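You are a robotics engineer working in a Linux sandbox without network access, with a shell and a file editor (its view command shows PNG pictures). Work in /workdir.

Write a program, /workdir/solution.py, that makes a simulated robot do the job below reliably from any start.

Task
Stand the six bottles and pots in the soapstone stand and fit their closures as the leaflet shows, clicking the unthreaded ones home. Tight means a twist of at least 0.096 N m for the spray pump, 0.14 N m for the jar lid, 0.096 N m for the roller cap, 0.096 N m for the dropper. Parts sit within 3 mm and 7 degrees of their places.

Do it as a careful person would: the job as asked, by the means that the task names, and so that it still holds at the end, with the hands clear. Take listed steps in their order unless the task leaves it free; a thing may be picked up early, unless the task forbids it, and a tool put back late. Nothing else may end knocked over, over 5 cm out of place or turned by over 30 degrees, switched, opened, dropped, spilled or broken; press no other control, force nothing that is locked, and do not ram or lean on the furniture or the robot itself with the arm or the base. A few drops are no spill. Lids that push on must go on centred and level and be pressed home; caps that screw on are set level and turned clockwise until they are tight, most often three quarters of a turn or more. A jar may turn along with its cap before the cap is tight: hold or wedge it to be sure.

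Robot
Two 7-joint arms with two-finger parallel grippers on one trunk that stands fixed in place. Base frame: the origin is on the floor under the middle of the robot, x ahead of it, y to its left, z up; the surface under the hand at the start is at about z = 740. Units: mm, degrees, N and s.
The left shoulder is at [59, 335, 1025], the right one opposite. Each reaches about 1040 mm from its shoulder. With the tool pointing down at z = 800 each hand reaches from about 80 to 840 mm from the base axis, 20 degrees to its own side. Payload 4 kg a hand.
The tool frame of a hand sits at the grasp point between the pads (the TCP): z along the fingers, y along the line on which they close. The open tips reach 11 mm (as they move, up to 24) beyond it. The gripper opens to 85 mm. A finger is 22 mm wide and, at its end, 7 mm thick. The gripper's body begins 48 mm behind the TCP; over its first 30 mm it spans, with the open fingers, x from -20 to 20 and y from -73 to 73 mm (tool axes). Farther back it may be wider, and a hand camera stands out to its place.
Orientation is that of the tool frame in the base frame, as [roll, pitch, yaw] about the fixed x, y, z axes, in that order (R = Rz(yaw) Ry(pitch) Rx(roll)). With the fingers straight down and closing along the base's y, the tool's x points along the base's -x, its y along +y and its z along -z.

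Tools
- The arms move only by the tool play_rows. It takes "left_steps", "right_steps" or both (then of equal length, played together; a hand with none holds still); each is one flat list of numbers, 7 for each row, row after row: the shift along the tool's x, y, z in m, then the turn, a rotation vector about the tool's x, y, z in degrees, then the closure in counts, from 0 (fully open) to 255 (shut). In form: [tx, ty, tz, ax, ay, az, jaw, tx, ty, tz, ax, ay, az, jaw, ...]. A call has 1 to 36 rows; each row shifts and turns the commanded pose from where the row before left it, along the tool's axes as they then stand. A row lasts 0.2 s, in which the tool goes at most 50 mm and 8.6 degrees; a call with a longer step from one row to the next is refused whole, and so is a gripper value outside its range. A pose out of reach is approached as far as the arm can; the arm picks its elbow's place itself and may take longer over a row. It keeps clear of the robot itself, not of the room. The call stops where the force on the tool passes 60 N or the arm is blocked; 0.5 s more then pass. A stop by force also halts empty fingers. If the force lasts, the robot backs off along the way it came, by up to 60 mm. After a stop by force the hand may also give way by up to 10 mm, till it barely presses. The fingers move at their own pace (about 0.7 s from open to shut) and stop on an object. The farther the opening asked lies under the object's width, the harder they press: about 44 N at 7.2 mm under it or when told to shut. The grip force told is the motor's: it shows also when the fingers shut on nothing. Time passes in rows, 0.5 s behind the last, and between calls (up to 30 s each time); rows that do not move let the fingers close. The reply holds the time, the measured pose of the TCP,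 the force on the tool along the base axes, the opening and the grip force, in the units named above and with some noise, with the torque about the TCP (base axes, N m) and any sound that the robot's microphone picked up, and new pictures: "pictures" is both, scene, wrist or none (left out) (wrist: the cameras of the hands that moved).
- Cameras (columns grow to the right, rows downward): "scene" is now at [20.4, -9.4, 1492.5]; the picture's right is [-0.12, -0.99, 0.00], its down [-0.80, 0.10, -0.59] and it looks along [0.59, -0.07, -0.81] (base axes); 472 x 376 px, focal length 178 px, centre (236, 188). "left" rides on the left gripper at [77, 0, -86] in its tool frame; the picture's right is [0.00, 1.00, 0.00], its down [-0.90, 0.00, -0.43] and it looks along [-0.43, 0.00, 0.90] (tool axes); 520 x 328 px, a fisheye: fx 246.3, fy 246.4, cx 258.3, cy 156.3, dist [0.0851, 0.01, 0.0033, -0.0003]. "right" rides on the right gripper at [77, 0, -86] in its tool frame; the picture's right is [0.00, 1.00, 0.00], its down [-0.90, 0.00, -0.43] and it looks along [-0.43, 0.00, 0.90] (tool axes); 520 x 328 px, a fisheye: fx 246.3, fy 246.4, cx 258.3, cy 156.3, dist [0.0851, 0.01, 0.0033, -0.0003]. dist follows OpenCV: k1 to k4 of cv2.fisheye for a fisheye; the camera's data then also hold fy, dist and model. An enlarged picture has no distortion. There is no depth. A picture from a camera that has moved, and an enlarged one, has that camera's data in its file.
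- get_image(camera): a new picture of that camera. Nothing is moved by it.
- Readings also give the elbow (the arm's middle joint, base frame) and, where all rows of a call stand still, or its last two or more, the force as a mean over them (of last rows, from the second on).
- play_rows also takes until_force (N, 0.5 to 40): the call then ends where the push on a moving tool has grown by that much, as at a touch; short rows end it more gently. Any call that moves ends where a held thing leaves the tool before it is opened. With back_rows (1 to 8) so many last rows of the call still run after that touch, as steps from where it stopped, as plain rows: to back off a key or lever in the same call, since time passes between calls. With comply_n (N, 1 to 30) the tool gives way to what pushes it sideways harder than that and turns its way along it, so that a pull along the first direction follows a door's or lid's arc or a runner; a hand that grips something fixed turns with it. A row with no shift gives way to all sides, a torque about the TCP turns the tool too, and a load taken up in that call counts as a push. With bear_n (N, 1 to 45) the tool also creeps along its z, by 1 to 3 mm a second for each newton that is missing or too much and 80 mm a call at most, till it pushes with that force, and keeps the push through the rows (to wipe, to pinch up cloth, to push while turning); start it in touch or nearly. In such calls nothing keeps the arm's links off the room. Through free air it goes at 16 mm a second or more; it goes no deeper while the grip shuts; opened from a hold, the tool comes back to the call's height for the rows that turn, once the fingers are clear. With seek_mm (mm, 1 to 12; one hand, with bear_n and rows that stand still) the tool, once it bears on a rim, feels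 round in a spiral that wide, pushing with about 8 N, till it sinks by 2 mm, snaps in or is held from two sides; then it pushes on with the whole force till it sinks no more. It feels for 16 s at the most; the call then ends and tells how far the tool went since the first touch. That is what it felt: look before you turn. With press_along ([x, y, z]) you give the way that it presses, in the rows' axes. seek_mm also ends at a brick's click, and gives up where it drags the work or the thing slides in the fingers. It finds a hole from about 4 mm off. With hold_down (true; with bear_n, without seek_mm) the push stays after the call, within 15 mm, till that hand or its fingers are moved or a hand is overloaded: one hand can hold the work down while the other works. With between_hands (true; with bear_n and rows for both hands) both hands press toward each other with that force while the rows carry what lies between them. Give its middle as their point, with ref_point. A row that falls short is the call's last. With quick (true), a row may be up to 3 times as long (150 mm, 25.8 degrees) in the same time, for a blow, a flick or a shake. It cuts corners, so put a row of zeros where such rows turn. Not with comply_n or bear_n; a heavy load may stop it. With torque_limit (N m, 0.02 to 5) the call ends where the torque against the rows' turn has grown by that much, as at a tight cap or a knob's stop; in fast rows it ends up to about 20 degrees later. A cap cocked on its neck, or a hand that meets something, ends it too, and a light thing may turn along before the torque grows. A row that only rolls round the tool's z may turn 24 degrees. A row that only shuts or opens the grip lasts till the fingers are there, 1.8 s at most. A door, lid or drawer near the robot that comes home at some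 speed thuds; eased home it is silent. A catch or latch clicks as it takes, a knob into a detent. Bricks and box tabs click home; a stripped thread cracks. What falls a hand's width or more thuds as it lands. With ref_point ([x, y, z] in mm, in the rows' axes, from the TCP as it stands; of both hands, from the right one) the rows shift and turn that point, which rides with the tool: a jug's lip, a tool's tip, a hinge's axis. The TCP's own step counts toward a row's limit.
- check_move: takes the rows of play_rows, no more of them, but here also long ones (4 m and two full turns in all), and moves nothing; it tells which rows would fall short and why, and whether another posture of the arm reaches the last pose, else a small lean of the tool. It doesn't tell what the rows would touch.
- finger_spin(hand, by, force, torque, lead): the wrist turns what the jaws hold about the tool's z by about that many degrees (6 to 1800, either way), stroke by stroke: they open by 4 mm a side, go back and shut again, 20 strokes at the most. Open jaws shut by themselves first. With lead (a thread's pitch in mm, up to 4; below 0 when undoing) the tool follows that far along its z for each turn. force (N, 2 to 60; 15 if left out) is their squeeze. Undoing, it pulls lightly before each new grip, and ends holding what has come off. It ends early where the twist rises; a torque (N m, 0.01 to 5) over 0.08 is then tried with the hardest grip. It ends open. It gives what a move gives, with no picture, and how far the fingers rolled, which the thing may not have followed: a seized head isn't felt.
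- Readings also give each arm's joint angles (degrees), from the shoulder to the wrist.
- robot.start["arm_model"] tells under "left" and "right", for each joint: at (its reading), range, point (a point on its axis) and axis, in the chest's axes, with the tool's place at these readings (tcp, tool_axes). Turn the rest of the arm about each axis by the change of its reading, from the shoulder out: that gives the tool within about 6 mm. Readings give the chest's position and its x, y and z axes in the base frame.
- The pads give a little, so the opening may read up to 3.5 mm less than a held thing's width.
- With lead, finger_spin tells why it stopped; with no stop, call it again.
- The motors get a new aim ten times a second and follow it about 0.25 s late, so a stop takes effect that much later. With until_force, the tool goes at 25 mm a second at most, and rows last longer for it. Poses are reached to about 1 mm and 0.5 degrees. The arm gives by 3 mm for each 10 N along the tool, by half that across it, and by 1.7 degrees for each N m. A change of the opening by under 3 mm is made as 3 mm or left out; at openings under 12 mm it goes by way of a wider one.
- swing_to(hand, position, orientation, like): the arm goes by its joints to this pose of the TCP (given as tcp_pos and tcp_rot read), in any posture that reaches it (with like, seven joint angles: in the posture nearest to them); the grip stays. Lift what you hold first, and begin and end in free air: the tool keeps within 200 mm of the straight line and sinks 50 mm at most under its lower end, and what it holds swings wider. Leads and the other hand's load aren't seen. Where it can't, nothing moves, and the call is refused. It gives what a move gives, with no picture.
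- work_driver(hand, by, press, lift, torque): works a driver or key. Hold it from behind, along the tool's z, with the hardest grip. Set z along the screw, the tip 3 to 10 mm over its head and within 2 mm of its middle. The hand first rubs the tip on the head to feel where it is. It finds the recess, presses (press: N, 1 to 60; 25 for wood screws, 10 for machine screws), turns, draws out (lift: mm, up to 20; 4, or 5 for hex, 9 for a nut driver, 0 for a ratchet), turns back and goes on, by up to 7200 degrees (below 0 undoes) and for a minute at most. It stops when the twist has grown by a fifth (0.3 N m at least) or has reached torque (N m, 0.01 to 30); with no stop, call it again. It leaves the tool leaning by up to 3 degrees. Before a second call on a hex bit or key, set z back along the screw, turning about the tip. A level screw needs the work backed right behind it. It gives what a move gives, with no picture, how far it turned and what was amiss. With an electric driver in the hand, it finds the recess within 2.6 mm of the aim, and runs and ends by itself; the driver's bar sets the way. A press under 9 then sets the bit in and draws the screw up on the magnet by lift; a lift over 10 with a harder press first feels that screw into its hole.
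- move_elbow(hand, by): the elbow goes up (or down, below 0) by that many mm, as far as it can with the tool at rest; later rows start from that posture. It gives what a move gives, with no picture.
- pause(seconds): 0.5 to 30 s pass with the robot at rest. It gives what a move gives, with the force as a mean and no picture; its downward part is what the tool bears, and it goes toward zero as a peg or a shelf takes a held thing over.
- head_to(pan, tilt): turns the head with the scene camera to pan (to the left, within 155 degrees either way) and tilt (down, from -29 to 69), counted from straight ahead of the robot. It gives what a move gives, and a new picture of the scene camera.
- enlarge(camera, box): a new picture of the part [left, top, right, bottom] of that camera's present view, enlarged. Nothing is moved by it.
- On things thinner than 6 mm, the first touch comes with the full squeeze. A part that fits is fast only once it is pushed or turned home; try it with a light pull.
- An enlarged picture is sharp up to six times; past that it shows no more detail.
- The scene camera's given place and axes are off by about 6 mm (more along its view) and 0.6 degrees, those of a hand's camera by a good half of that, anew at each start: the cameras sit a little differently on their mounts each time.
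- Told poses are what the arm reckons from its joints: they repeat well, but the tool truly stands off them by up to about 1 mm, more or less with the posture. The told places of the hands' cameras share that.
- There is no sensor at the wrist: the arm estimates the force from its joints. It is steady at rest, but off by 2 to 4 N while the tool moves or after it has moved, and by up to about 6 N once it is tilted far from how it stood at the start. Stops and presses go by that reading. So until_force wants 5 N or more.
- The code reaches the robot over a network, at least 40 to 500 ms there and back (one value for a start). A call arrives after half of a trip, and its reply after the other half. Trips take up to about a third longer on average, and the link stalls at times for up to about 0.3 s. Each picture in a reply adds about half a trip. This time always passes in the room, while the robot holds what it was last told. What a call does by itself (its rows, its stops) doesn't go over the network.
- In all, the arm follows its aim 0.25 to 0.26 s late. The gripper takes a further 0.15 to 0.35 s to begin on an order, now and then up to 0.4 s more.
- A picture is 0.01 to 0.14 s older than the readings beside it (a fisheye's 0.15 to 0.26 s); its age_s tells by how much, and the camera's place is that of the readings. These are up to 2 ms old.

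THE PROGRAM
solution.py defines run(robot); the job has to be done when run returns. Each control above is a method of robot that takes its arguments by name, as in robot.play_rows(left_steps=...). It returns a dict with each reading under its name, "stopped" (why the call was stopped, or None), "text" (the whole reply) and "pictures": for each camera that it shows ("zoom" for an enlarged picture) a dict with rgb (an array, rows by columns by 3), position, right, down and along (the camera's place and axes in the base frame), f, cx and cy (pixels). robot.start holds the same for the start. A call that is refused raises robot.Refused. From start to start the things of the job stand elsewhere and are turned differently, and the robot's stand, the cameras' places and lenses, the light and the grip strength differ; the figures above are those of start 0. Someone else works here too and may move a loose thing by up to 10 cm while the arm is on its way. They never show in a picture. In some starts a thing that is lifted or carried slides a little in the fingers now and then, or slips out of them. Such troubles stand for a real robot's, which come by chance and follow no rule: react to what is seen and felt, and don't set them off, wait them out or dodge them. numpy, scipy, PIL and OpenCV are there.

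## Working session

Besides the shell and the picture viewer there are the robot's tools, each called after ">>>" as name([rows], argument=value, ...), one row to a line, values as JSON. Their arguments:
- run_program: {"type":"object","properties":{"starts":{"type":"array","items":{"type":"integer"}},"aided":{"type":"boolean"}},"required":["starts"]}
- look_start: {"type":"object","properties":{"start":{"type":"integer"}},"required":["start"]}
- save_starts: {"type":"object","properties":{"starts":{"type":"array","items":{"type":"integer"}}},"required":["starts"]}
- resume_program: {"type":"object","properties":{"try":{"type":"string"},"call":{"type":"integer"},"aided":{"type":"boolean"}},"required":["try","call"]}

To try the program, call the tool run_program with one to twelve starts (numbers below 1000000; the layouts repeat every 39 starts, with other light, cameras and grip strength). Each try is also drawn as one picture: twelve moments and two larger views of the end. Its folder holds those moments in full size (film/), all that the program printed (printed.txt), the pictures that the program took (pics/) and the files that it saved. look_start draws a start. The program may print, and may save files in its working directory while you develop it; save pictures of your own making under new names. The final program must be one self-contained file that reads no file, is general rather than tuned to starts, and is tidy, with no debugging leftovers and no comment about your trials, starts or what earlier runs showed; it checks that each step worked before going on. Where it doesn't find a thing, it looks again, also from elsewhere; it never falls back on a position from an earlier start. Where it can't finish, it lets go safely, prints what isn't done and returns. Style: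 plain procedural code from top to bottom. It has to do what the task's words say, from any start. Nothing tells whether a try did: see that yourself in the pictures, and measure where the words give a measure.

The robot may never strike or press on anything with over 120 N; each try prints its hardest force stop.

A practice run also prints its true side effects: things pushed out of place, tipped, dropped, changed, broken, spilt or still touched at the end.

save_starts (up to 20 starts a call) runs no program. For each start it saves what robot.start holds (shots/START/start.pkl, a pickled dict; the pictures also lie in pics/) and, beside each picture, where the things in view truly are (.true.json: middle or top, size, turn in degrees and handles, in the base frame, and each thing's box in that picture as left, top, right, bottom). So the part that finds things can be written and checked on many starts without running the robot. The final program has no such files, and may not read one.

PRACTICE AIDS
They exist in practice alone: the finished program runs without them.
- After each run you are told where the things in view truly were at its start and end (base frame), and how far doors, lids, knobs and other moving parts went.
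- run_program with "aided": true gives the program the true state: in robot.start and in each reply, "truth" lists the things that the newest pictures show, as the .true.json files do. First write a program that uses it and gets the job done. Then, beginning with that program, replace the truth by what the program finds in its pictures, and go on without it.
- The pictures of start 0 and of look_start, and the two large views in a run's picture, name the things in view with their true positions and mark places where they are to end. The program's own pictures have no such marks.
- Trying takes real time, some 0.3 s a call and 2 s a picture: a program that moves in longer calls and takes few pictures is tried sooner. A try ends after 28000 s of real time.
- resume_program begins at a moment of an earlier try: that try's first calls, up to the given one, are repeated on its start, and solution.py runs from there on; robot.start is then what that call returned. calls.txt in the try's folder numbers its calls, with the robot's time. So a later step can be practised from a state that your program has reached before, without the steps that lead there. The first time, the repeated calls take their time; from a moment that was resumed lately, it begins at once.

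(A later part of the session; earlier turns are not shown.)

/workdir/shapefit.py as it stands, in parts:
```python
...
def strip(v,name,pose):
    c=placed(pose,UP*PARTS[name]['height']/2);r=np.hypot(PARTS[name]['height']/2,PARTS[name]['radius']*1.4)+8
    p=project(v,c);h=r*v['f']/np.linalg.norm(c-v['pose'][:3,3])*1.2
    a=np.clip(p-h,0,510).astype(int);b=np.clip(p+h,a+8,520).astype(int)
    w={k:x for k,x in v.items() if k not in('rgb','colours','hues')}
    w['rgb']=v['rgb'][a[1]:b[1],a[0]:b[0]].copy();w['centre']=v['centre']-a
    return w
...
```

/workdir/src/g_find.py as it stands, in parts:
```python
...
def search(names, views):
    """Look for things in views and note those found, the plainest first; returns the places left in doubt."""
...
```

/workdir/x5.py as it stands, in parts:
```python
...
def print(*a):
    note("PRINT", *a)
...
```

>>> run_program(starts=[194,135,118,51,54,58,62,64,67,71,73,75])

```text
start 194: the program ran to its end; ended at 2996 s after 1595 calls; force stops 0; side effects: none; picture: runs/031_start194/film.png
truly, at the start (base frame, mm): soapstone stand middle [633.0, -62.0, 751.0], turned -90.0 degrees; rose water bottle middle [878.0, 160.0, 761.0], turned 73.0 degrees; roller bottle middle [488.0, 333.0, 776.0], turned 72.0 degrees; almond oil bottle middle [699.0, -393.0, 784.0], turned 124.0 degrees; cream jar middle [691.0, 364.0, 767.0], turned 17.0 degrees; kohl pot middle [795.0, -344.0, 770.0], turned 96.0 degrees; powder shaker middle [585.0, -473.0, 781.0], turned 84.0 degrees; inner disc middle [606.0, 217.0, 757.0], turned -25.0 degrees; spray pump middle [724.0, 216.0, 762.0], turned -41.0 degrees; spray nozzle middle [799.0, 282.0, 757.0], turned -174.0 degrees; spray cap middle [765.0,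 -140.0, 753.0], turned -112.0 degrees; jar lid middle [743.0, -41.0, 752.0], turned -83.0 degrees; roller ball insert middle [531.0, 236.0, 758.0], turned 32.0 degrees; roller cap middle [545.0, 153.0, 762.0], turned 112.0 degrees; dropper middle [726.0, -474.0, 763.0], turned -15.0 degrees; sifter middle [469.0, -370.0, 747.0], turned 22.0 degrees
truly, at the end (base frame, mm): soapstone stand middle [633.0, -62.0, 751.0], turned -90.0 degrees; rose water bottle middle [671.0, 21.0, 793.0], turned -90.0 degrees; roller bottle middle [670.0, -62.0, 786.0], turned -90.0 degrees; almond oil bottle middle [670.0, -144.0, 784.0], turned -90.0 degrees; cream jar middle [602.0, 20.0, 767.0], turned 3.0 degrees; kohl pot middle [602.0, -62.0, 770.0], turned -92.0 degrees; powder shaker middle [602.0, -144.0, 781.0], turned -90.0 degrees; inner disc middle [603.0, 20.0, 787.0], turned -22.0 degrees; spray pump middle [671.0, 21.0, 808.0], turned 75.0 degrees; spray nozzle middle [671.0, 21.0, 855.0], turned 140.0 degrees; spray cap middle [671.0, 21.0, 853.0], turned -91.0 degrees; jar lid middle [602.0, 20.0, 787.0], turned -155.0 degrees; roller ball insert middle [670.0, -62.0, 826.0], turned 163.0 degrees; roller cap middle [670.0, -62.0, 826.0], turned -166.0 degrees; dropper middle [670.0, -144.0, 804.0], turned 126.0 degrees; sifter middle [602.0, -144.0, 813.0], turned 82.0 degrees
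not done: [] 194 396

start 135: the program ran to its end; ended at 3194 s after 1607 calls; force stops 0; side effects: none; picture: runs/031_start135/film.png
truly, at the start (base frame, mm): soapstone stand middle [626.0, -108.0, 751.0], turned -90.0 degrees; rose water bottle middle [671.0, 385.0, 758.0], turned -171.0 degrees; roller bottle middle [475.0, 105.0, 753.0], turned 95.0 degrees; almond oil bottle middle [685.0, -450.0, 784.0], turned 165.0 degrees; cream jar middle [674.0, 251.0, 767.0], turned 86.0 degrees; kohl pot middle [691.0, -359.0, 770.0], turned -33.0 degrees; powder shaker middle [570.0, -462.0, 781.0], turned -18.0 degrees; inner disc middle [684.0, 177.0, 757.0], turned -13.0 degrees; spray pump middle [732.0, 120.0, 762.0], turned -68.0 degrees; spray nozzle middle [603.0, 306.0, 757.0], turned 166.0 degrees; spray cap middle [738.0, 34.0, 753.0], turned 156.0 degrees; jar lid middle [761.0, -36.0, 752.0], turned -12.0 degrees; roller ball insert middle [445.0, 182.0, 748.0], turned -77.0 degrees; roller cap middle [580.0, 127.0, 762.0], turned 116.0 degrees; dropper middle [760.0, -554.0, 763.0], turned 145.0 degrees; sifter middle [483.0, -478.0, 747.0], turned 28.0 degrees
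truly, at the end (base frame, mm): soapstone stand middle [626.0, -108.0, 751.0], turned -90.0 degrees; rose water bottle middle [663.0, -26.0, 793.0], turned -89.0 degrees; roller bottle middle [663.0, -107.0, 786.0], turned -91.0 degrees; almond oil bottle middle [663.0, -190.0, 784.0], turned -89.0 degrees; cream jar middle [595.0, -27.0, 767.0], turned 92.0 degrees; kohl pot middle [595.0, -108.0, 770.0], turned -90.0 degrees; powder shaker middle [595.0, -190.0, 781.0], turned -89.0 degrees; inner disc middle [595.0, -27.0, 787.0], turned -26.0 degrees; spray pump middle [663.0, -26.0, 808.0], turned 106.0 degrees; spray nozzle middle [663.0, -26.0, 855.0], turned 107.0 degrees; spray cap middle [663.0, -26.0, 853.0], turned 171.0 degrees; jar lid middle [595.0, -27.0, 787.0], turned -85.0 degrees; roller ball insert middle [663.0, -107.0, 826.0], turned -169.0 degrees; roller cap middle [663.0, -107.0, 826.0], turned -136.0 degrees; dropper middle [663.0, -190.0, 804.0], turned -81.0 degrees; sifter middle [595.0, -190.0, 813.0], turned 73.0 degrees
not done: [] 516 340

start 118: the program ran to its end; ended at 2622 s after 1535 calls; force stops 0; side effects: none; picture: runs/031_start118/film.png
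truly, at the start (base frame, mm): soapstone stand middle [589.0, -124.0, 751.0], turned -91.0 degrees; rose water bottle middle [819.0, 130.0, 760.0], turned 72.0 degrees; roller bottle middle [441.0, 295.0, 776.0], turned 134.0 degrees; almond oil bottle middle [695.0, -530.0, 784.0], turned 150.0 degrees; cream jar middle [578.0, 296.0, 767.0], turned 115.0 degrees; kohl pot middle [784.0, -377.0, 763.0], turned -31.0 degrees; powder shaker middle [487.0, -586.0, 769.0], turned 146.0 degrees; inner disc middle [655.0, 169.0, 757.0], turned -167.0 degrees; spray pump middle [700.0, 277.0, 762.0], turned -103.0 degrees; spray nozzle middle [555.0, 157.0, 757.0], turned -104.0 degrees; spray cap middle [716.0, -80.0, 753.0], turned 8.0 degrees; jar lid middle [709.0, 71.0, 762.0], turned 122.0 degrees; roller ball insert middle [508.0, 300.0, 758.0], turned 15.0 degrees; roller cap middle [366.0, 213.0, 752.0], turned 176.0 degrees; dropper middle [592.0, -537.0, 763.0], turned -37.0 degrees; sifter middle [453.0, -483.0, 752.0], turned 83.0 degrees
truly, at the end (base frame, mm): soapstone stand middle [589.0, -124.0, 751.0], turned -91.0 degrees; rose water bottle middle [628.0, -43.0, 793.0], turned -90.0 degrees; roller bottle middle [626.0, -124.0, 786.0], turned -91.0 degrees; almond oil bottle middle [625.0, -207.0, 784.0], turned -91.0 degrees; cream jar middle [560.0, -42.0, 767.0], turned -1.0 degrees; kohl pot middle [559.0, -124.0, 770.0], turned -91.0 degrees; powder shaker middle [557.0, -205.0, 781.0], turned -92.0 degrees; inner disc middle [561.0, -43.0, 787.0], turned 162.0 degrees; spray pump middle [628.0, -43.0, 808.0], turned 105.0 degrees; spray nozzle middle [628.0, -43.0, 855.0], turned -76.0 degrees; spray cap middle [628.0, -43.0, 853.0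], turned 16.0 degrees; jar lid middle [560.0, -42.0, 787.0], turned 46.0 degrees; roller ball insert middle [626.0, -124.0, 826.0], turned 172.0 degrees; roller cap middle [626.0, -124.0, 826.0], turned -13.0 degrees; dropper middle [625.0, -207.0, 804.0], turned -79.0 degrees; shaker cap middle [557.0, -205.0, 814.0], turned -158.0 degrees
not done: [] 192 593

start 51: the program ran to its end; ended at 2356 s after 1344 calls; force stops 0; side effects: none; picture: runs/031_start51/film.png
truly, at the start (base frame, mm): soapstone stand middle [576.0, -136.0, 751.0], turned 178.0 degrees; rose water bottle middle [685.0, 238.0, 793.0], turned 178.0 degrees; roller bottle middle [434.0, 158.0, 776.0], turned -54.0 degrees; almond oil bottle middle [603.0, -530.0, 784.0], turned 88.0 degrees; cream jar middle [573.0, 232.0, 767.0], turned -172.0 degrees; kohl pot middle [693.0, -353.0, 770.0], turned 81.0 degrees; powder shaker middle [505.0, -507.0, 781.0], turned -64.0 degrees; inner disc middle [697.0, 333.0, 754.0], turned -54.0 degrees; spray pump middle [763.0, 334.0, 752.0], turned -86.0 degrees; spray nozzle middle [775.0, 167.0, 747.0], turned -98.0 degrees; spray cap middle [753.0, -41.0, 753.0], turned 90.0 degrees; jar lid middle [600.0, 70.0, 762.0], turned 43.0 degrees; roller ball insert middle [418.0, 223.0, 748.0], turned -33.0 degrees; roller cap middle [523.0, 142.0, 762.0], turned 5.0 degrees; dropper middle [806.0, -425.0, 753.0], turned -161.0 degrees; sifter middle [419.0, -507.0, 747.0], turned 142.0 degrees
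truly, at the end (base frame, mm): soapstone stand middle [576.0, -136.0, 751.0], turned 178.0 degrees; rose water bottle middle [657.0, -176.0, 793.0], turned 179.0 degrees; roller bottle middle [574.0, -173.0, 786.0], turned 178.0 degrees; almond oil bottle middle [493.0, -170.0, 784.0], turned 177.0 degrees; cream jar middle [659.0, -108.0, 767.0], turned -180.0 degrees; kohl pot middle [578.0, -105.0, 770.0], turned 178.0 degrees; powder shaker middle [496.0, -101.0, 781.0], turned 178.0 degrees; inner disc middle [659.0, -108.0, 787.0], turned -44.0 degrees; spray pump middle [657.0, -176.0, 808.0], turned 118.0 degrees; spray nozzle middle [657.0, -176.0, 855.0], turned -160.0 degrees; spray cap middle [657.0, -176.0, 853.0], turned -17.0 degrees; jar lid middle [659.0, -108.0, 787.0], turned -62.0 degrees; roller ball insert middle [574.0, -173.0, 826.0], turned 99.0 degrees; roller cap middle [574.0, -173.0, 826.0], turned -123.0 degrees; dropper middle [493.0, -170.0, 804.0], turned 33.0 degrees; sifter middle [496.0, -101.0, 813.0], turned -146.0 degrees
not done: [] 142 366

start 54: the program ran to its end; ended at 2738 s after 1312 calls; force stops 0; side effects: none; picture: runs/031_start54/film.png
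truly, at the start (base frame, mm): soapstone stand middle [522.0, -101.0, 751.0], turned 162.0 degrees; rose water bottle middle [676.0, 305.0, 793.0], turned -33.0 degrees; roller bottle middle [441.0, 229.0, 776.0], turned -22.0 degrees; almond oil bottle middle [575.0, -479.0, 784.0], turned -26.0 degrees; cream jar middle [639.0, 190.0, 767.0], turned 1.0 degrees; kohl pot middle [645.0, -432.0, 770.0], turned 174.0 degrees; powder shaker middle [510.0, -540.0, 781.0], turned 79.0 degrees; inner disc middle [766.0, 286.0, 755.0], turned -64.0 degrees; spray pump middle [571.0, 218.0, 762.0], turned 104.0 degrees; spray nozzle middle [674.0, 255.0, 757.0], turned -53.0 degrees; spray cap middle [727.0, -45.0, 753.0], turned 100.0 degrees; jar lid middle [739.0, -170.0, 752.0], turned 116.0 degrees; roller ball insert middle [516.0, 355.0, 748.0], turned 72.0 degrees; roller cap middle [474.0, 275.0, 762.0], turned -180.0 degrees; dropper middle [565.0, -397.0, 763.0], turned -114.0 degrees; sifter middle [456.0, -455.0, 753.0], turned -99.0 degrees
truly, at the end (base frame, mm): soapstone stand middle [522.0, -101.0, 751.0], turned 162.0 degrees; rose water bottle middle [589.0, -162.0, 793.0], turned 163.0 degrees; roller bottle middle [510.0, -135.0, 786.0], turned 162.0 degrees; almond oil bottle middle [433.0, -111.0, 784.0], turned 164.0 degrees; cream jar middle [610.0, -97.0, 767.0], turned 74.0 degrees; kohl pot middle [532.0, -71.0, 770.0], turned 162.0 degrees; powder shaker middle [454.0, -46.0, 781.0], turned 162.0 degrees; inner disc middle [611.0, -97.0, 787.0], turned -46.0 degrees; spray pump middle [589.0, -162.0, 808.0], turned 163.0 degrees; spray nozzle middle [589.0, -162.0, 855.0], turned -131.0 degrees; spray cap middle [589.0, -162.0, 853.0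], turned 112.0 degrees; jar lid middle [610.0, -97.0, 787.0], turned -50.0 degrees; roller ball insert middle [510.0, -135.0, 826.0], turned 23.0 degrees; roller cap middle [510.0, -135.0, 826.0], turned -168.0 degrees; dropper middle [433.0, -111.0, 804.0], turned -70.0 degrees; sifter middle [454.0, -46.0, 813.0], turned 61.0 degrees
not done: [] 132 389

start 58: the program ran to its end; ended at 2754 s after 1336 calls; force stops 0; side effects: none; picture: runs/031_start58/film.png
truly, at the start (base frame, mm): soapstone stand middle [671.0, -120.0, 751.0], turned -103.0 degrees; rose water bottle middle [690.0, 306.0, 793.0], turned -67.0 degrees; roller bottle middle [487.0, 298.0, 786.0], turned 54.0 degrees; almond oil bottle middle [754.0, -450.0, 784.0], turned -107.0 degrees; cream jar middle [597.0, 246.0, 767.0], turned 179.0 degrees; kohl pot middle [646.0, -433.0, 770.0], turned -16.0 degrees; powder shaker middle [547.0, -370.0, 781.0], turned 132.0 degrees; inner disc middle [768.0, 188.0, 754.0], turned -77.0 degrees; spray pump middle [580.0, 322.0, 762.0], turned 39.0 degrees; spray nozzle middle [710.0, 182.0, 757.0], turned 32.0 degrees; spray cap middle [706.0, 35.0, 753.0], turned 0.0 degrees; jar lid middle [613.0, 100.0, 762.0], turned -90.0 degrees; roller ball insert middle [539.0, 160.0, 758.0], turned 92.0 degrees; roller cap middle [417.0, 202.0, 752.0], turned -152.0 degrees; dropper middle [662.0, -493.0, 762.0], turned -137.0 degrees; sifter middle [419.0, -418.0, 747.0], turned 135.0 degrees
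truly, at the end (base frame, mm): soapstone stand middle [672.0, -120.0, 751.0], turned -103.0 degrees; rose water bottle middle [726.0, -48.0, 793.0], turned -102.0 degrees; roller bottle middle [708.0, -129.0, 786.0], turned -104.0 degrees; almond oil bottle middle [689.0, -209.0, 784.0], turned -103.0 degrees; cream jar middle [659.0, -33.0, 767.0], turned 169.0 degrees; kohl pot middle [642.0, -113.0, 770.0], turned -103.0 degrees; powder shaker middle [623.0, -193.0, 781.0], turned -103.0 degrees; inner disc middle [660.0, -33.0, 787.0], turned -133.0 degrees; spray pump middle [726.0, -48.0, 808.0], turned 124.0 degrees; spray nozzle middle [726.0, -48.0, 855.0], turned -71.0 degrees; spray cap middle [726.0, -48.0, 853.0], turned -175.0 degrees; jar lid middle [659.0, -33.0, 787.0], turned -162.0 degrees; roller ball insert middle [708.0, -129.0, 826.0], turned 176.0 degrees; roller cap middle [708.0, -129.0, 826.0], turned 121.0 degrees; dropper middle [689.0, -209.0, 804.0], turned -112.0 degrees; sifter middle [623.0, -193.0, 813.0], turned -148.0 degrees
not done: [] 131 341

start 62: the program ran to its end; ended at 2730 s after 1353 calls; force stops 0; side effects: none; picture: runs/031_start62/film.png
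truly, at the start (base frame, mm): soapstone stand middle [577.0, -13.0, 751.0], turned 124.0 degrees; rose water bottle middle [772.0, 274.0, 793.0], turned 119.0 degrees; roller bottle middle [595.0, 256.0, 786.0], turned -31.0 degrees; almond oil bottle middle [672.0, -440.0, 784.0], turned -62.0 degrees; cream jar middle [660.0, 434.0, 765.0], turned 50.0 degrees; kohl pot middle [627.0, -313.0, 770.0], turned -140.0 degrees; powder shaker middle [481.0, -314.0, 771.0], turned -126.0 degrees; inner disc middle [712.0, 354.0, 757.0], turned -23.0 degrees; spray pump middle [814.0, 383.0, 762.0], turned 46.0 degrees; spray nozzle middle [640.0, 362.0, 757.0], turned -123.0 degrees; spray cap middle [716.0, 200.0, 763.0], turned -115.0 degrees; jar lid middle [748.0, 116.0, 752.0], turned -104.0 degrees; roller ball insert middle [498.0, 395.0, 748.0], turned 142.0 degrees; roller cap middle [482.0, 225.0, 752.0], turned 156.0 degrees; dropper middle [712.0, -372.0, 762.0], turned -85.0 degrees; sifter middle [528.0, -394.0, 757.0], turned 3.0 degrees
truly, at the end (base frame, mm): soapstone stand middle [577.0, -13.0, 751.0], turned 124.0 degrees; rose water bottle middle [592.0, -102.0, 793.0], turned 124.0 degrees; roller bottle middle [546.0, -34.0, 786.0], turned 123.0 degrees; almond oil bottle middle [500.0, 34.0, 784.0], turned 124.0 degrees; cream jar middle [648.0, -64.0, 767.0], turned 36.0 degrees; kohl pot middle [602.0, 4.0, 770.0], turned 124.0 degrees; powder shaker middle [557.0, 73.0, 781.0], turned 124.0 degrees; inner disc middle [648.0, -64.0, 787.0], turned -62.0 degrees; spray pump middle [592.0, -102.0, 808.0], turned 64.0 degrees; spray nozzle middle [592.0, -102.0, 855.0], turned -179.0 degrees; spray cap middle [592.0, -102.0, 853.0],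 turned -157.0 degrees; jar lid middle [648.0, -64.0, 787.0], turned 156.0 degrees; roller ball insert middle [546.0, -34.0, 826.0], turned 109.0 degrees; roller cap middle [546.0, -34.0, 826.0], turned 59.0 degrees; dropper middle [500.0, 34.0, 804.0], turned -121.0 degrees; sifter middle [557.0, 73.0, 813.0], turned 14.0 degrees
not done: [] 190 389

start 64: the program ran to its end; ended at 2827 s after 1563 calls; force stops 0; side effects: none; picture: runs/031_start64/film.png
truly, at the start (base frame, mm): soapstone stand middle [622.0, -105.0, 751.0], turned 93.0 degrees; rose water bottle middle [821.0, 276.0, 758.0], turned 11.0 degrees; roller bottle middle [436.0, 312.0, 776.0], turned 100.0 degrees; almond oil bottle middle [808.0, -532.0, 756.0], turned 173.0 degrees; cream jar middle [718.0, 338.0, 764.0], turned 49.0 degrees; kohl pot middle [578.0, -338.0, 770.0], turned 104.0 degrees; powder shaker middle [482.0, -522.0, 781.0], turned -164.0 degrees; inner disc middle [747.0, 156.0, 757.0], turned 149.0 degrees; spray pump middle [693.0, 226.0, 762.0], turned 85.0 degrees; spray nozzle middle [608.0, 315.0, 757.0], turned 132.0 degrees; spray cap middle [744.0, -24.0, 753.0], turned 88.0 degrees; jar lid middle [594.0, 108.0, 762.0], turned -154.0 degrees; roller ball insert middle [441.0, 177.0, 748.0], turned -163.0 degrees; roller cap middle [503.0, 286.0, 762.0], turned -136.0 degrees; dropper middle [609.0, -586.0, 753.0], turned -135.0 degrees; sifter middle [550.0, -426.0, 757.0], turned 138.0 degrees
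truly, at the end (base frame, mm): soapstone stand middle [622.0, -105.0, 751.0], turned 93.0 degrees; rose water bottle middle [589.0, -189.0, 793.0], turned 94.0 degrees; roller bottle middle [584.0, -106.0, 786.0], turned 93.0 degrees; almond oil bottle middle [581.0, -25.0, 784.0], turned 95.0 degrees; cream jar middle [657.0, -186.0, 767.0], turned 4.0 degrees; kohl pot middle [653.0, -104.0, 770.0], turned 93.0 degrees; powder shaker middle [649.0, -21.0, 781.0], turned 93.0 degrees; inner disc middle [656.0, -186.0, 787.0], turned -178.0 degrees; spray pump middle [589.0, -189.0, 808.0], turned 154.0 degrees; spray nozzle middle [589.0, -189.0, 855.0], turned 44.0 degrees; spray cap middle [589.0, -189.0, 853.0], turned 91.0 degrees; jar lid middle [657.0, -186.0, 787.0], turned 135.0 degrees; roller ball insert middle [584.0, -106.0, 826.0], turned 11.0 degrees; roller cap middle [584.0, -106.0, 826.0], turned -58.0 degrees; dropper middle [581.0, -25.0, 804.0], turned 137.0 degrees; sifter middle [649.0, -21.0, 813.0], turned 171.0 degrees
not done: [] 267 375

start 67: the program ran to its end; ended at 2542 s after 1455 calls; force stops 0; side effects: none; picture: runs/031_start67/film.png
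truly, at the start (base frame, mm): soapstone stand middle [617.0, -106.0, 751.0], turned -17.0 degrees; rose water bottle middle [579.0, 437.0, 758.0], turned -77.0 degrees; roller bottle middle [415.0, 173.0, 776.0], turned -118.0 degrees; almond oil bottle middle [665.0, -404.0, 784.0], turned -122.0 degrees; cream jar middle [553.0, 301.0, 767.0], turned -113.0 degrees; kohl pot middle [791.0, -304.0, 755.0], turned -168.0 degrees; powder shaker middle [417.0, -401.0, 771.0], turned 157.0 degrees; inner disc middle [714.0, 325.0, 757.0], turned 119.0 degrees; spray pump middle [641.0, 233.0, 762.0], turned 160.0 degrees; spray nozzle middle [552.0, 160.0, 757.0], turned 163.0 degrees; spray cap middle [624.0, 70.0, 753.0], turned -95.0 degrees; jar lid middle [737.0, 53.0, 752.0], turned -127.0 degrees; roller ball insert middle [422.0, 202.0, 748.0], turned -28.0 degrees; roller cap middle [433.0, 258.0, 752.0], turned 15.0 degrees; dropper middle [652.0, -516.0, 753.0], turned 41.0 degrees; sifter middle [507.0, -441.0, 757.0], turned -17.0 degrees
truly, at the end (base frame, mm): soapstone stand middle [618.0, -106.0, 751.0], turned -17.0 degrees; rose water bottle middle [550.0, -47.0, 793.0], turned -16.0 degrees; roller bottle middle [628.0, -70.0, 786.0], turned -16.0 degrees; almond oil bottle middle [706.0, -94.0, 784.0], turned -15.0 degrees; cream jar middle [530.0, -112.0, 767.0], turned 165.0 degrees; kohl pot middle [609.0, -135.0, 770.0], turned -17.0 degrees; powder shaker middle [688.0, -158.0, 781.0], turned -17.0 degrees; inner disc middle [530.0, -111.0, 787.0], turned 60.0 degrees; spray pump middle [550.0, -47.0, 808.0], turned 89.0 degrees; spray nozzle middle [550.0, -47.0, 855.0], turned 87.0 degrees; spray cap middle [550.0, -47.0, 853.0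], turned -75.0 degrees; jar lid middle [530.0, -112.0, 787.0], turned 114.0 degrees; roller ball insert middle [628.0, -70.0, 826.0], turned -142.0 degrees; roller cap middle [628.0, -70.0, 826.0], turned 32.0 degrees; dropper middle [706.0, -94.0, 804.0], turned 81.0 degrees; sifter middle [688.0, -158.0, 813.0], turned 56.0 degrees
not done: [] 151 397

start 71: the program ran to its end; ended at 2461 s after 1368 calls; force stops 0; side effects: none; picture: runs/031_start71/film.png
truly, at the start (base frame, mm): soapstone stand middle [683.0, -12.0, 751.0], turned -90.0 degrees; rose water bottle middle [696.0, 306.0, 793.0], turned -109.0 degrees; roller bottle middle [570.0, 345.0, 786.0], turned -124.0 degrees; almond oil bottle middle [843.0, -437.0, 784.0], turned -3.0 degrees; cream jar middle [687.0, 388.0, 767.0], turned -124.0 degrees; kohl pot middle [682.0, -236.0, 770.0], turned -89.0 degrees; powder shaker middle [624.0, -447.0, 781.0], turned -89.0 degrees; inner disc middle [758.0, 271.0, 757.0], turned 110.0 degrees; spray pump middle [832.0, 219.0, 763.0], turned 18.0 degrees; spray nozzle middle [651.0, 303.0, 757.0], turned 167.0 degrees; spray cap middle [701.0, 177.0, 763.0], turned 100.0 degrees; jar lid middle [797.0, 100.0, 752.0], turned -167.0 degrees; roller ball insert middle [618.0, 194.0, 758.0], turned 115.0 degrees; roller cap middle [613.0, 239.0, 762.0], turned 114.0 degrees; dropper middle [664.0, -388.0, 763.0], turned -47.0 degrees; sifter middle [544.0, -365.0, 747.0], turned -75.0 degrees
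truly, at the end (base frame, mm): soapstone stand middle [683.0, -12.0, 751.0], turned -90.0 degrees; rose water bottle middle [721.0, 69.0, 793.0], turned -89.0 degrees; roller bottle middle [720.0, -13.0, 786.0], turned -91.0 degrees; almond oil bottle middle [720.0, -95.0, 784.0], turned -90.0 degrees; cream jar middle [652.0, 70.0, 767.0], turned -178.0 degrees; kohl pot middle [653.0, -11.0, 770.0], turned -90.0 degrees; powder shaker middle [653.0, -93.0, 781.0], turned -90.0 degrees; inner disc middle [652.0, 71.0, 787.0], turned 140.0 degrees; spray pump middle [721.0, 69.0, 808.0], turned 91.0 degrees; spray nozzle middle [721.0, 69.0, 855.0], turned 137.0 degrees; spray cap middle [721.0, 69.0, 853.0], turned 85.0 degrees; jar lid middle [652.0, 70.0, 787.0], turned 75.0 degrees; roller ball insert middle [720.0, -13.0, 826.0], turned 11.0 degrees; roller cap middle [720.0, -13.0, 826.0], turned 43.0 degrees; dropper middle [720.0, -95.0, 804.0], turned -81.0 degrees; sifter middle [653.0, -93.0, 813.0], turned -45.0 degrees
not done: [] 142 641

start 73: the program ran to its end; ended at 2864 s after 1454 calls; force stops 0; side effects: none; picture: runs/031_start73/film.png
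truly, at the start (base frame, mm): soapstone stand middle [574.0, -95.0, 751.0], turned -8.0 degrees; rose water bottle middle [804.0, 190.0, 758.0], turned 17.0 degrees; roller bottle middle [554.0, 370.0, 753.0], turned -64.0 degrees; almond oil bottle middle [563.0, -508.0, 784.0], turned -86.0 degrees; cream jar middle [674.0, 328.0, 765.0], turned 88.0 degrees; kohl pot middle [665.0, -378.0, 770.0], turned 36.0 degrees; powder shaker middle [435.0, -502.0, 771.0], turned -78.0 degrees; inner disc middle [648.0, 188.0, 757.0], turned 124.0 degrees; spray pump middle [627.0, 248.0, 762.0], turned -78.0 degrees; spray nozzle middle [599.0, 170.0, 757.0], turned -94.0 degrees; spray cap middle [738.0, -6.0, 753.0], turned -176.0 degrees; jar lid middle [571.0, 82.0, 762.0], turned 56.0 degrees; roller ball insert middle [419.0, 315.0, 748.0], turned 65.0 degrees; roller cap middle [464.0, 203.0, 762.0], turned 63.0 degrees; dropper middle [615.0, -461.0, 763.0], turned 159.0 degrees; sifter middle [471.0, -415.0, 757.0], turned -74.0 degrees
truly, at the end (base frame, mm): soapstone stand middle [574.0, -95.0, 751.0], turned -8.0 degrees; rose water bottle middle [498.0, -48.0, 793.0], turned -7.0 degrees; roller bottle middle [579.0, -59.0, 786.0], turned -8.0 degrees; almond oil bottle middle [660.0, -70.0, 784.0], turned -7.0 degrees; cream jar middle [488.0, -115.0, 767.0], turned 174.0 degrees; kohl pot middle [570.0, -126.0, 770.0], turned -8.0 degrees; powder shaker middle [651.0, -138.0, 781.0], turned -8.0 degrees; inner disc middle [488.0, -115.0, 787.0], turned 57.0 degrees; spray pump middle [498.0, -48.0, 808.0], turned 83.0 degrees; spray nozzle middle [498.0, -48.0, 855.0], turned -87.0 degrees; spray cap middle [498.0, -48.0, 853.0], turned -139.0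 degrees; jar lid middle [488.0, -115.0, 787.0], turned -12.0 degrees; roller ball insert middle [579.0, -59.0, 826.0], turned -40.0 degrees; roller cap middle [579.0, -59.0, 826.0], turned -115.0 degrees; dropper middle [660.0, -70.0, 804.0], turned -73.0 degrees; sifter middle [651.0, -138.0, 813.0], turned 23.0 degrees
not done: [] 175 405

start 75: the program ran to its end; ended at 2594 s after 1343 calls; force stops 0; side effects: none; picture: runs/031_start75/film.png
truly, at the start (base frame, mm): soapstone stand middle [574.0, -35.0, 751.0], turned -172.0 degrees; rose water bottle middle [806.0, 383.0, 793.0], turned 111.0 degrees; roller bottle middle [485.0, 388.0, 776.0], turned 110.0 degrees; almond oil bottle middle [625.0, -430.0, 784.0], turned 32.0 degrees; cream jar middle [633.0, 396.0, 767.0], turned -124.0 degrees; kohl pot middle [700.0, -283.0, 770.0], turned 142.0 degrees; powder shaker middle [490.0, -324.0, 771.0], turned -102.0 degrees; inner disc middle [711.0, 223.0, 757.0], turned 75.0 degrees; spray pump middle [734.0, 281.0, 762.0], turned -169.0 degrees; spray nozzle middle [774.0, 227.0, 757.0], turned -128.0 degrees; spray cap middle [730.0, 134.0, 753.0], turned 3.0 degrees; jar lid middle [781.0, 28.0, 752.0], turned -114.0 degrees; roller ball insert middle [474.0, 318.0, 748.0], turned -96.0 degrees; roller cap middle [537.0, 214.0, 762.0], turned -1.0 degrees; dropper middle [839.0, -335.0, 752.0], turned -139.0 degrees; sifter middle [598.0, -232.0, 757.0], turned -49.0 degrees
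truly, at the end (base frame, mm): soapstone stand middle [574.0, -35.0, 751.0], turned -172.0 degrees; rose water bottle middle [661.0, -60.0, 793.0], turned -171.0 degrees; roller bottle middle [580.0, -72.0, 786.0], turned -172.0 degrees; almond oil bottle middle [499.0, -83.0, 784.0], turned -172.0 degrees; cream jar middle [651.0, 7.0, 767.0], turned 101.0 degrees; kohl pot middle [570.0, -4.0, 770.0], turned -171.0 degrees; powder shaker middle [489.0, -16.0, 781.0], turned -172.0 degrees; inner disc middle [651.0, 8.0, 787.0], turned 72.0 degrees; spray pump middle [661.0, -60.0, 808.0], turned 83.0 degrees; spray nozzle middle [661.0, -60.0, 855.0], turned -151.0 degrees; spray cap middle [661.0, -60.0, 853.0], turned 56.0 degrees; jar lid middle [651.0, 7.0, 787.0], turned 152.0 degrees; roller ball insert middle [580.0, -72.0, 826.0], turned 120.0 degrees; roller cap middle [580.0, -72.0, 826.0], turned 54.0 degrees; dropper middle [499.0, -83.0, 804.0], turned 164.0 degrees; sifter middle [489.0, -16.0, 813.0], turned 5.0 degrees
not done: [] 139 403
```

```bash
cd /workdir; for d in runs/031_*; do echo "== $d"; grep -E "PRINT|ERROR|hunt|nudge|moves|thud|crack|review drops|missing \(.+\)" $d/notes.txt | cut -c1-150 | head -14; done; ls runs/031_start194 runs/031_start194/film | head -40
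```

```text
== runs/031_start118
268 400s v91 plan rose water bottle nudge l [ 0. 60.  0.] lean 18 size 36
1532 2622s v347 PRINT All parts are in place.
== runs/031_start135
1156 2393s v258 plan kohl stick nudge r [ -0. -45.   0.] lean 18 size 0
1161 2436s v258 nudged kohl stick [ -0. -45.   0.] [ -0.71 -46.11  -0.28]
1213 2494s v282 review drops kohl stick
1229 2520s v286 plan kohl stick nudge r [ 0. 20.  0.] lean 18 size 0
1236 2566s v286 nudged kohl stick [ 0. 20.  0.] [ 0.02 20.74  0.28]
1297 2636s v314 plan kohl stick nudge r [ 0. 45.  0.] lean 18 size 0
1302 2679s v314 nudged kohl stick [ 0. 45.  0.] [-1.19 45.35  0.09]
1366 2756s v342 plan kohl stick nudge r [ -0. -20.   0.] lean 18 size 0
1371 2797s v342 nudged kohl stick [ -0. -20.   0.] [ -0.53 -20.6    0.8 ]
1421 2855s v366 review drops kohl stick
1607 3194s v404 PRINT All parts are in place.
== runs/031_start194
277 479s v92 plan rose water bottle nudge l [ 0. 60.  0.] lean 29 size 43
442 773s v139 PRINT Setback: the left hand did not get there: stopped in row 2 (left hand): the held thing left the tool; the commanded pose is now th
482 828s v151 hunt rose water bottle None <[417.  207.2 758.3] t89.9> ()
1117 2049s v282 PRINT Setback: the right hand did not get there: stopped in row 3 (right hand): the held thing left the tool; the commanded pose is no
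1595 2995s v370 PRINT All parts are in place.
== runs/031_start51
1342 2356s v293 PRINT All parts are in place.
== runs/031_start54
1311 2738s v291 PRINT All parts are in place.
== runs/031_start58
1334 2754s v290 PRINT All parts are in place.
== runs/031_start62
643 1189s v172 plan roller ball insert nudge l [-12. -16.   0.] lean 0 size 0
648 1230s v172 nudged roller ball insert [-11.76 -16.18   0.  ] [-13.47 -16.89   0.63]
697 1290s v196 review drops roller ball insert
1351 2730s v310 PRINT All parts are in place.
== runs/031_start64
584 922s v164 plan spray pump nudge l [ 0. 45.  0.] lean 18 size 0
589 966s v164 nudged spray pump [ 0. 45.  0.] [ 0.07 46.28  1.74]
841 1415s v226 plan roller ball insert nudge l [-24.  18.   0.] lean 5 size 17
1563 2827s v369 PRINT All parts are in place.
== runs/031_start67
1453 2542s v316 PRINT All parts are in place.
== runs/031_start71
691 1182s v180 PRINT Setback: the roller ball insert is not where it was.
753 1252s v207 review drops roller ball insert
1367 2461s v321 PRINT All parts are in place.
== runs/031_start73
1451 2863s v322 PRINT All parts are in place.
== runs/031_start75
1343 2594s v300 PRINT All parts are in place.
runs/031_start194:
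calls.txt
checks.pkl
film
film.png
log.pkl
notes.txt
pics
printed.txt
setbacks.txt
solution.py
trace.txt

runs/031_start194/film:
00_0s.png
01_52s.png
02_133s.png
03_225s.png
04_493s.png
05_761s.png
06_1045s.png
07_1290s.png
08_1767s.png
09_2177s.png
10_2833s.png
11_2996s.png
```

View /workdir/runs/031_start194/film.png

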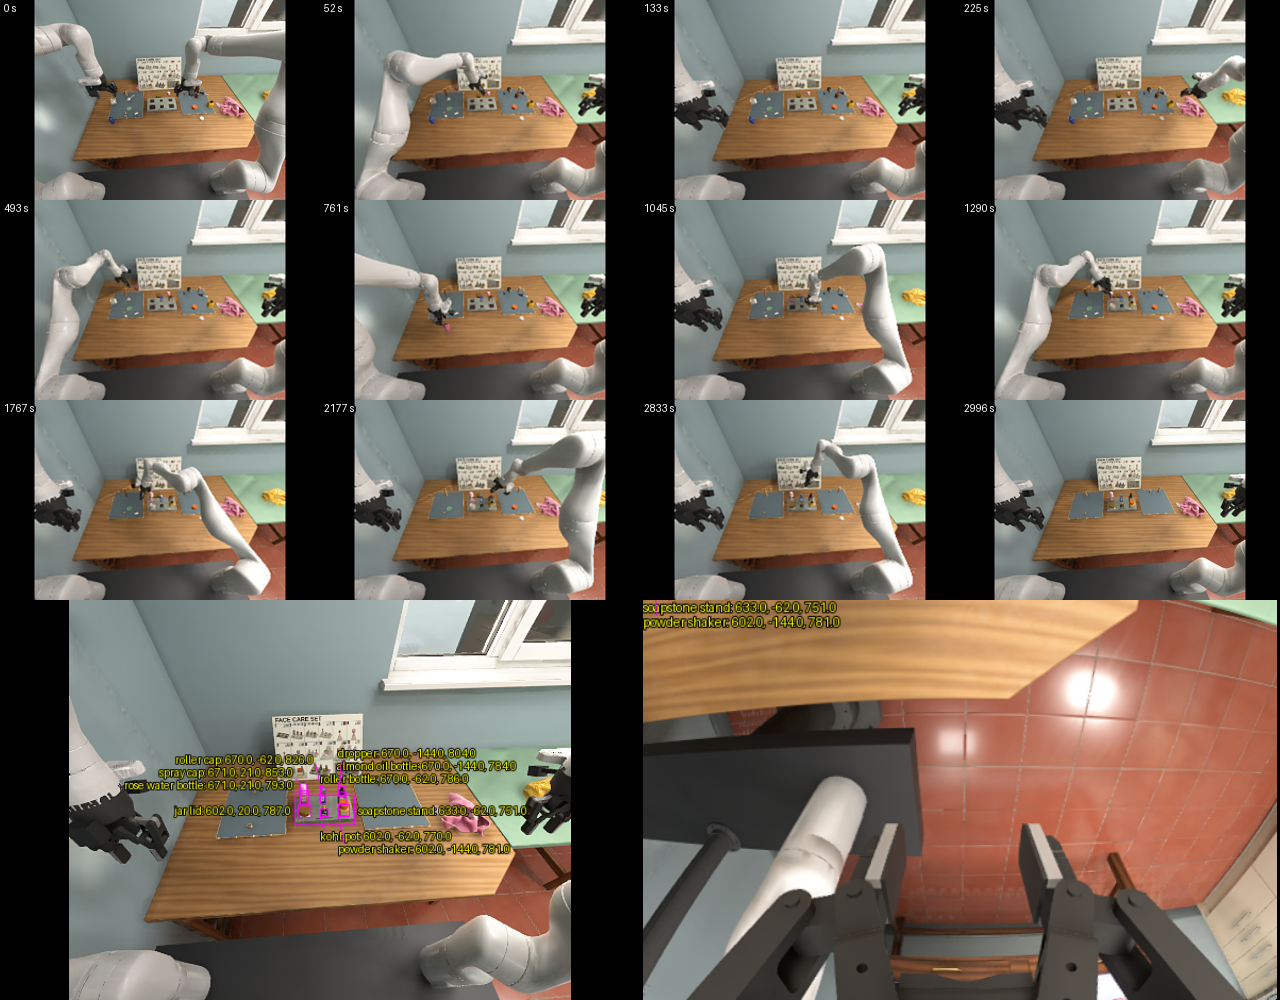

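```bash
cd /workdir && cat > t117.py <<'E'
import re,sys,glob
for d in sorted(glob.glob(f'runs/{sys.argv[1]}_*')):
    cur=None;S={}
    for l in open(d+'/notes.txt'):
        m=re.search(r'CHECKPOINT begin (.*)',l)
        if m: cur=m.group(1);S.setdefault(cur,{'c':0,'s':None,'n':0,'sp':0})['n']+=1
        if cur and 'heard' in l and ('click' in l or 'snap' in l): S[cur]['c']+=1
        elif cur and 'heard' in l: S[cur].setdefault('h',[]).append(l.split('heard')[1].strip()[:40])
        m=re.search(r'seated .*? (\S+) \((\S+) (\S+) (\S+)\)',l)
        if m: S[cur]['s']=tuple(float(x) for x in m.groups())
        m=re.search(r'screwed .*? (\S+) (\d)$',l)
        if m: S[cur]['sp']=(round(float(m.group(1))),int(m.group(2)))
    print(d[9:],'clicks',''.join(str(S[k]['c']) for k in ['spray nozzle','spray cap','roller ball insert','inner disc','kohl stick','sifter','shaker cap']),
      'turn',[S[k]['sp'][0] for k in ['spray pump','roller cap','dropper','jar lid']],'kohl',S['kohl stick']['s'][1:],'cap',S['shaker cap']['s'][1:],'worst',[max(v['s'][i] for v in S.values() if v['s']) for i in (1,2,3)],[(k,v['h']) for k,v in S.items() if 'h' in v])
E
python t117.py 031; sed -n '/begin kohl stick/,/begin sifter/p' runs/031_start135/notes.txt | cut -c1-170 | head -50
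```

```text
start118 clicks 1110111 turn [683, 724, 724, 460] kohl (0.27, -0.1, 0.49) cap (0.08, -0.2, 0.19) worst [0.8, 0.77, 1.31] []
start135 clicks 1110111 turn [725, 724, 725, 454] kohl (0.18, -0.3, 0.69) cap (0.11, -0.06, 0.3) worst [0.87, 0.69, 1.87] []
start194 clicks 1110111 turn [724, 724, 724, 454] kohl (0.33, -0.27, 0.63) cap (0.31, -0.28, 0.19) worst [0.69, 0.64, 1.08] []
start51 clicks 1110111 turn [726, 731, 726, 454] kohl (0.42, 0.02, 0.9) cap (0.11, 0.0, 0.26) worst [0.96, 0.91, 0.9] []
start54 clicks 1110111 turn [724, 724, 724, 454] kohl (0.28, -0.04, 0.73) cap (0.04, -0.19, 0.19) worst [0.93, 0.72, 1.37] []
start58 clicks 1110111 turn [725, 724, 725, 454] kohl (0.4, -0.26, 0.8) cap (0.1, 0.34, 0.21) worst [0.83, 0.54, 0.8] []
start62 clicks 1110111 turn [724, 724, 725, 442] kohl (0.47, -0.3, 0.5) cap (0.35, -0.08, 0.17) worst [0.82, 0.6, 1.36] []
start64 clicks 1110111 turn [724, 724, 724, 443] kohl (0.27, -0.14, 0.27) cap (0.09, -0.04, 0.19) worst [0.94, 0.41, 0.67] []
start67 clicks 1110111 turn [724, 731, 725, 455] kohl (0.32, -0.06, 0.71) cap (0.22, -0.33, 0.4) worst [1.08, 0.77, 0.97] []
start71 clicks 1110111 turn [725, 724, 724, 454] kohl (0.34, -0.07, 0.65) cap (0.08, -0.01, 0.03) worst [0.84, 0.53, 1.23] []
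start73 clicks 1110111 turn [724, 724, 724, 454] kohl (0.41, -0.4, 0.8) cap (0.2, -0.18, 0.51) worst [1.04, 0.44, 0.91] []
start75 clicks 1110111 turn [724, 683, 724, 454] kohl (0.07, -0.18, 0.3) cap (0.35, 0.21, 0.28) worst [0.9, 0.72, 0.81] []
1143 2373s v254 CHECKPOINT begin kohl stick
1156 2393s v258 inspect kohl stick 0.51 <[ 809.  -331.2  751.2] t95.9> (0.51 0.51)
1156 2393s v258 plan kohl stick None None
1156 2393s v258 plan kohl stick nudge r [ -0. -45.   0.] lean 18 size 0
1161 2436s v258 nudged kohl stick [ -0. -45.   0.] [ -0.71 -46.11  -0.28]
1213 2494s v282 board (0.89 5.02) (0.09 5.02) [-1.72 -1.04 -0.04] [ 0.   -0.01 -0.18]
1213 2494s v282 review drops kohl stick
1229 2520s v286 inspect kohl stick 0.51 <[ 809.3 -363.5  750.7] t95.8> (0.51 0.51)
1229 2520s v286 plan kohl stick None None
1229 2520s v286 plan kohl stick nudge r [ 0. 20.  0.] lean 18 size 0
1236 2566s v286 nudged kohl stick [ 0. 20.  0.] [ 0.02 20.74  0.28]
1285 2617s v310 board (0.88 5.02) (0.87 5.02) [ 0.02  0.02 -0.01] [ 0.02  0.   -0.02]
1297 2636s v314 inspect kohl stick 0.55 <[ 809.1 -354.3  751.6] t96.5> (0.55 0.55)
1297 2636s v314 plan kohl stick None None
1297 2636s v314 plan kohl stick nudge r [ 0. 45.  0.] lean 18 size 0
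1302 2679s v314 nudged kohl stick [ 0. 45.  0.] [-1.19 45.35  0.09]
1354 2734s v338 board (0.86 4.97) (0.83 5.00) [-0.09 -0.15 -0.11] [-0.01 -0.    0.04]
1366 2756s v342 inspect kohl stick 0.52 <[ 798.3 -330.   754. ] t100.7> (0.30 0.52)
1366 2756s v342 plan kohl stick None None
1366 2756s v342 plan kohl stick nudge r [ -0. -20.   0.] lean 18 size 0
1371 2797s v342 nudged kohl stick [ -0. -20.   0.] [ -0.53 -20.6    0.8 ]
1421 2855s v366 board (0.83 4.97) (0.82 4.97) [-0.09  0.03 -0.08] [-0.   -0.01  0.04]
1421 2855s v366 review drops kohl stick
1433 2878s v370 inspect kohl stick 0.46 <[ 792.4 -350.9  754.8] t101.5> (0.46 0.46)
1433 2878s v370 plan kohl stick None r c6.6 w14 pl13 pick16 put28 tipz40
1437 2889s v371 last look kohl stick 0.44 [ 0.    0.25 -0.01] [ 0.03 -0.    0.  ]
1438 2892s v371 arrive [-1.11  0.45  0.72] [-0.01 -0.16 -0.14]
1439 2894s v371 grip kohl stick 14.40 14.80 44.60 (0.10 -0.20 1.80)
1442 2897s v372 hold kohl stick 0.42 0.42 [0.05 0.23 0.18] [-0.16  0.12  0.3 ] 14.80
1448 2912s v373 hold kohl stick 0.35 0.35 [ 0.   -0.09  0.11] [-0.    0.07  0.01] 14.80
1450 2917s v373 put down 11.85 [ 0.55 -1.44 -0.18]
1464 2936s v377 inspect kohl stick 0.46 <[ 453.3 -284.4  748.5] t93.0> (0.44 0.46)
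1464 2936s v377 plan kohl stick l c11.1 w14 pl13 pick63 put30 tipz31 None
1472 2957s v378 last look kohl stick 0.43 [-0.37 -0.76  0.08] [ 0.04 -0.   -0.  ]
1473 2961s v378 arrive [-0.23  1.41  0.77] [ 0.03  0.15 -0.02]
1474 2962s v378 grip kohl stick 14.40 14.40 45.70 (0.90 -1.30 -1.30)
1477 2965s v379 hold kohl stick 0.39 0.39 [ 0.44 -0.81  0.26] [ 0.11 -0.08 -0.07] 14.40
1486 2992s v380 hold kohl stick 0.35 0.35 [-0.09  0.25 -0.13] [-0.15 -0.03  0.09] 14.40
1486 2992s v380 seat kohl stick (0.75 0.66) [-0.3   0.57 -0.03] [ 0.   -0.    0.01]
1490 2998s v381 hold kohl stick 0.37 0.37 [-0.01  0.22 -0.21] [-0.16  0.08  0.09] 14.40
1490 2998s v381 seat kohl stick (0.73 0.63) [ 0.13  0.25 -0.02] [ 0.   -0.   -0.01]
1491 3004s v381 down [-0.2  -1.39  0.45] [-0.8 -1.1  1.3] 14.40 False
1491 3004s v381 CHECKPOINT down kohl stick
1492 3005s v381   press 9 [ 0.2 -0.2 -0.3] [-0.7 -0.4  7.4] False
1493 3007s v381    heard: snap
1493 3007s v381   press 15 [-0.  -0.4 -1.3] [-2.3  2.1 12.4] True
1494 3008s v381   press 5 [-0.3 -0.4 -1.2] [ 0.2 -0.6  5.2] True
1494 3008s v381 pressed [-0.61 -1.95 -0.69] [ 0.2 -0.6  5.2] 14.40 True
1506 3024s v384   stack [-0.09 -1.33 -0.  ]
1506 3024s v384 seated kohl stick 0.45 (0.18 -0.30 0.69) 
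```

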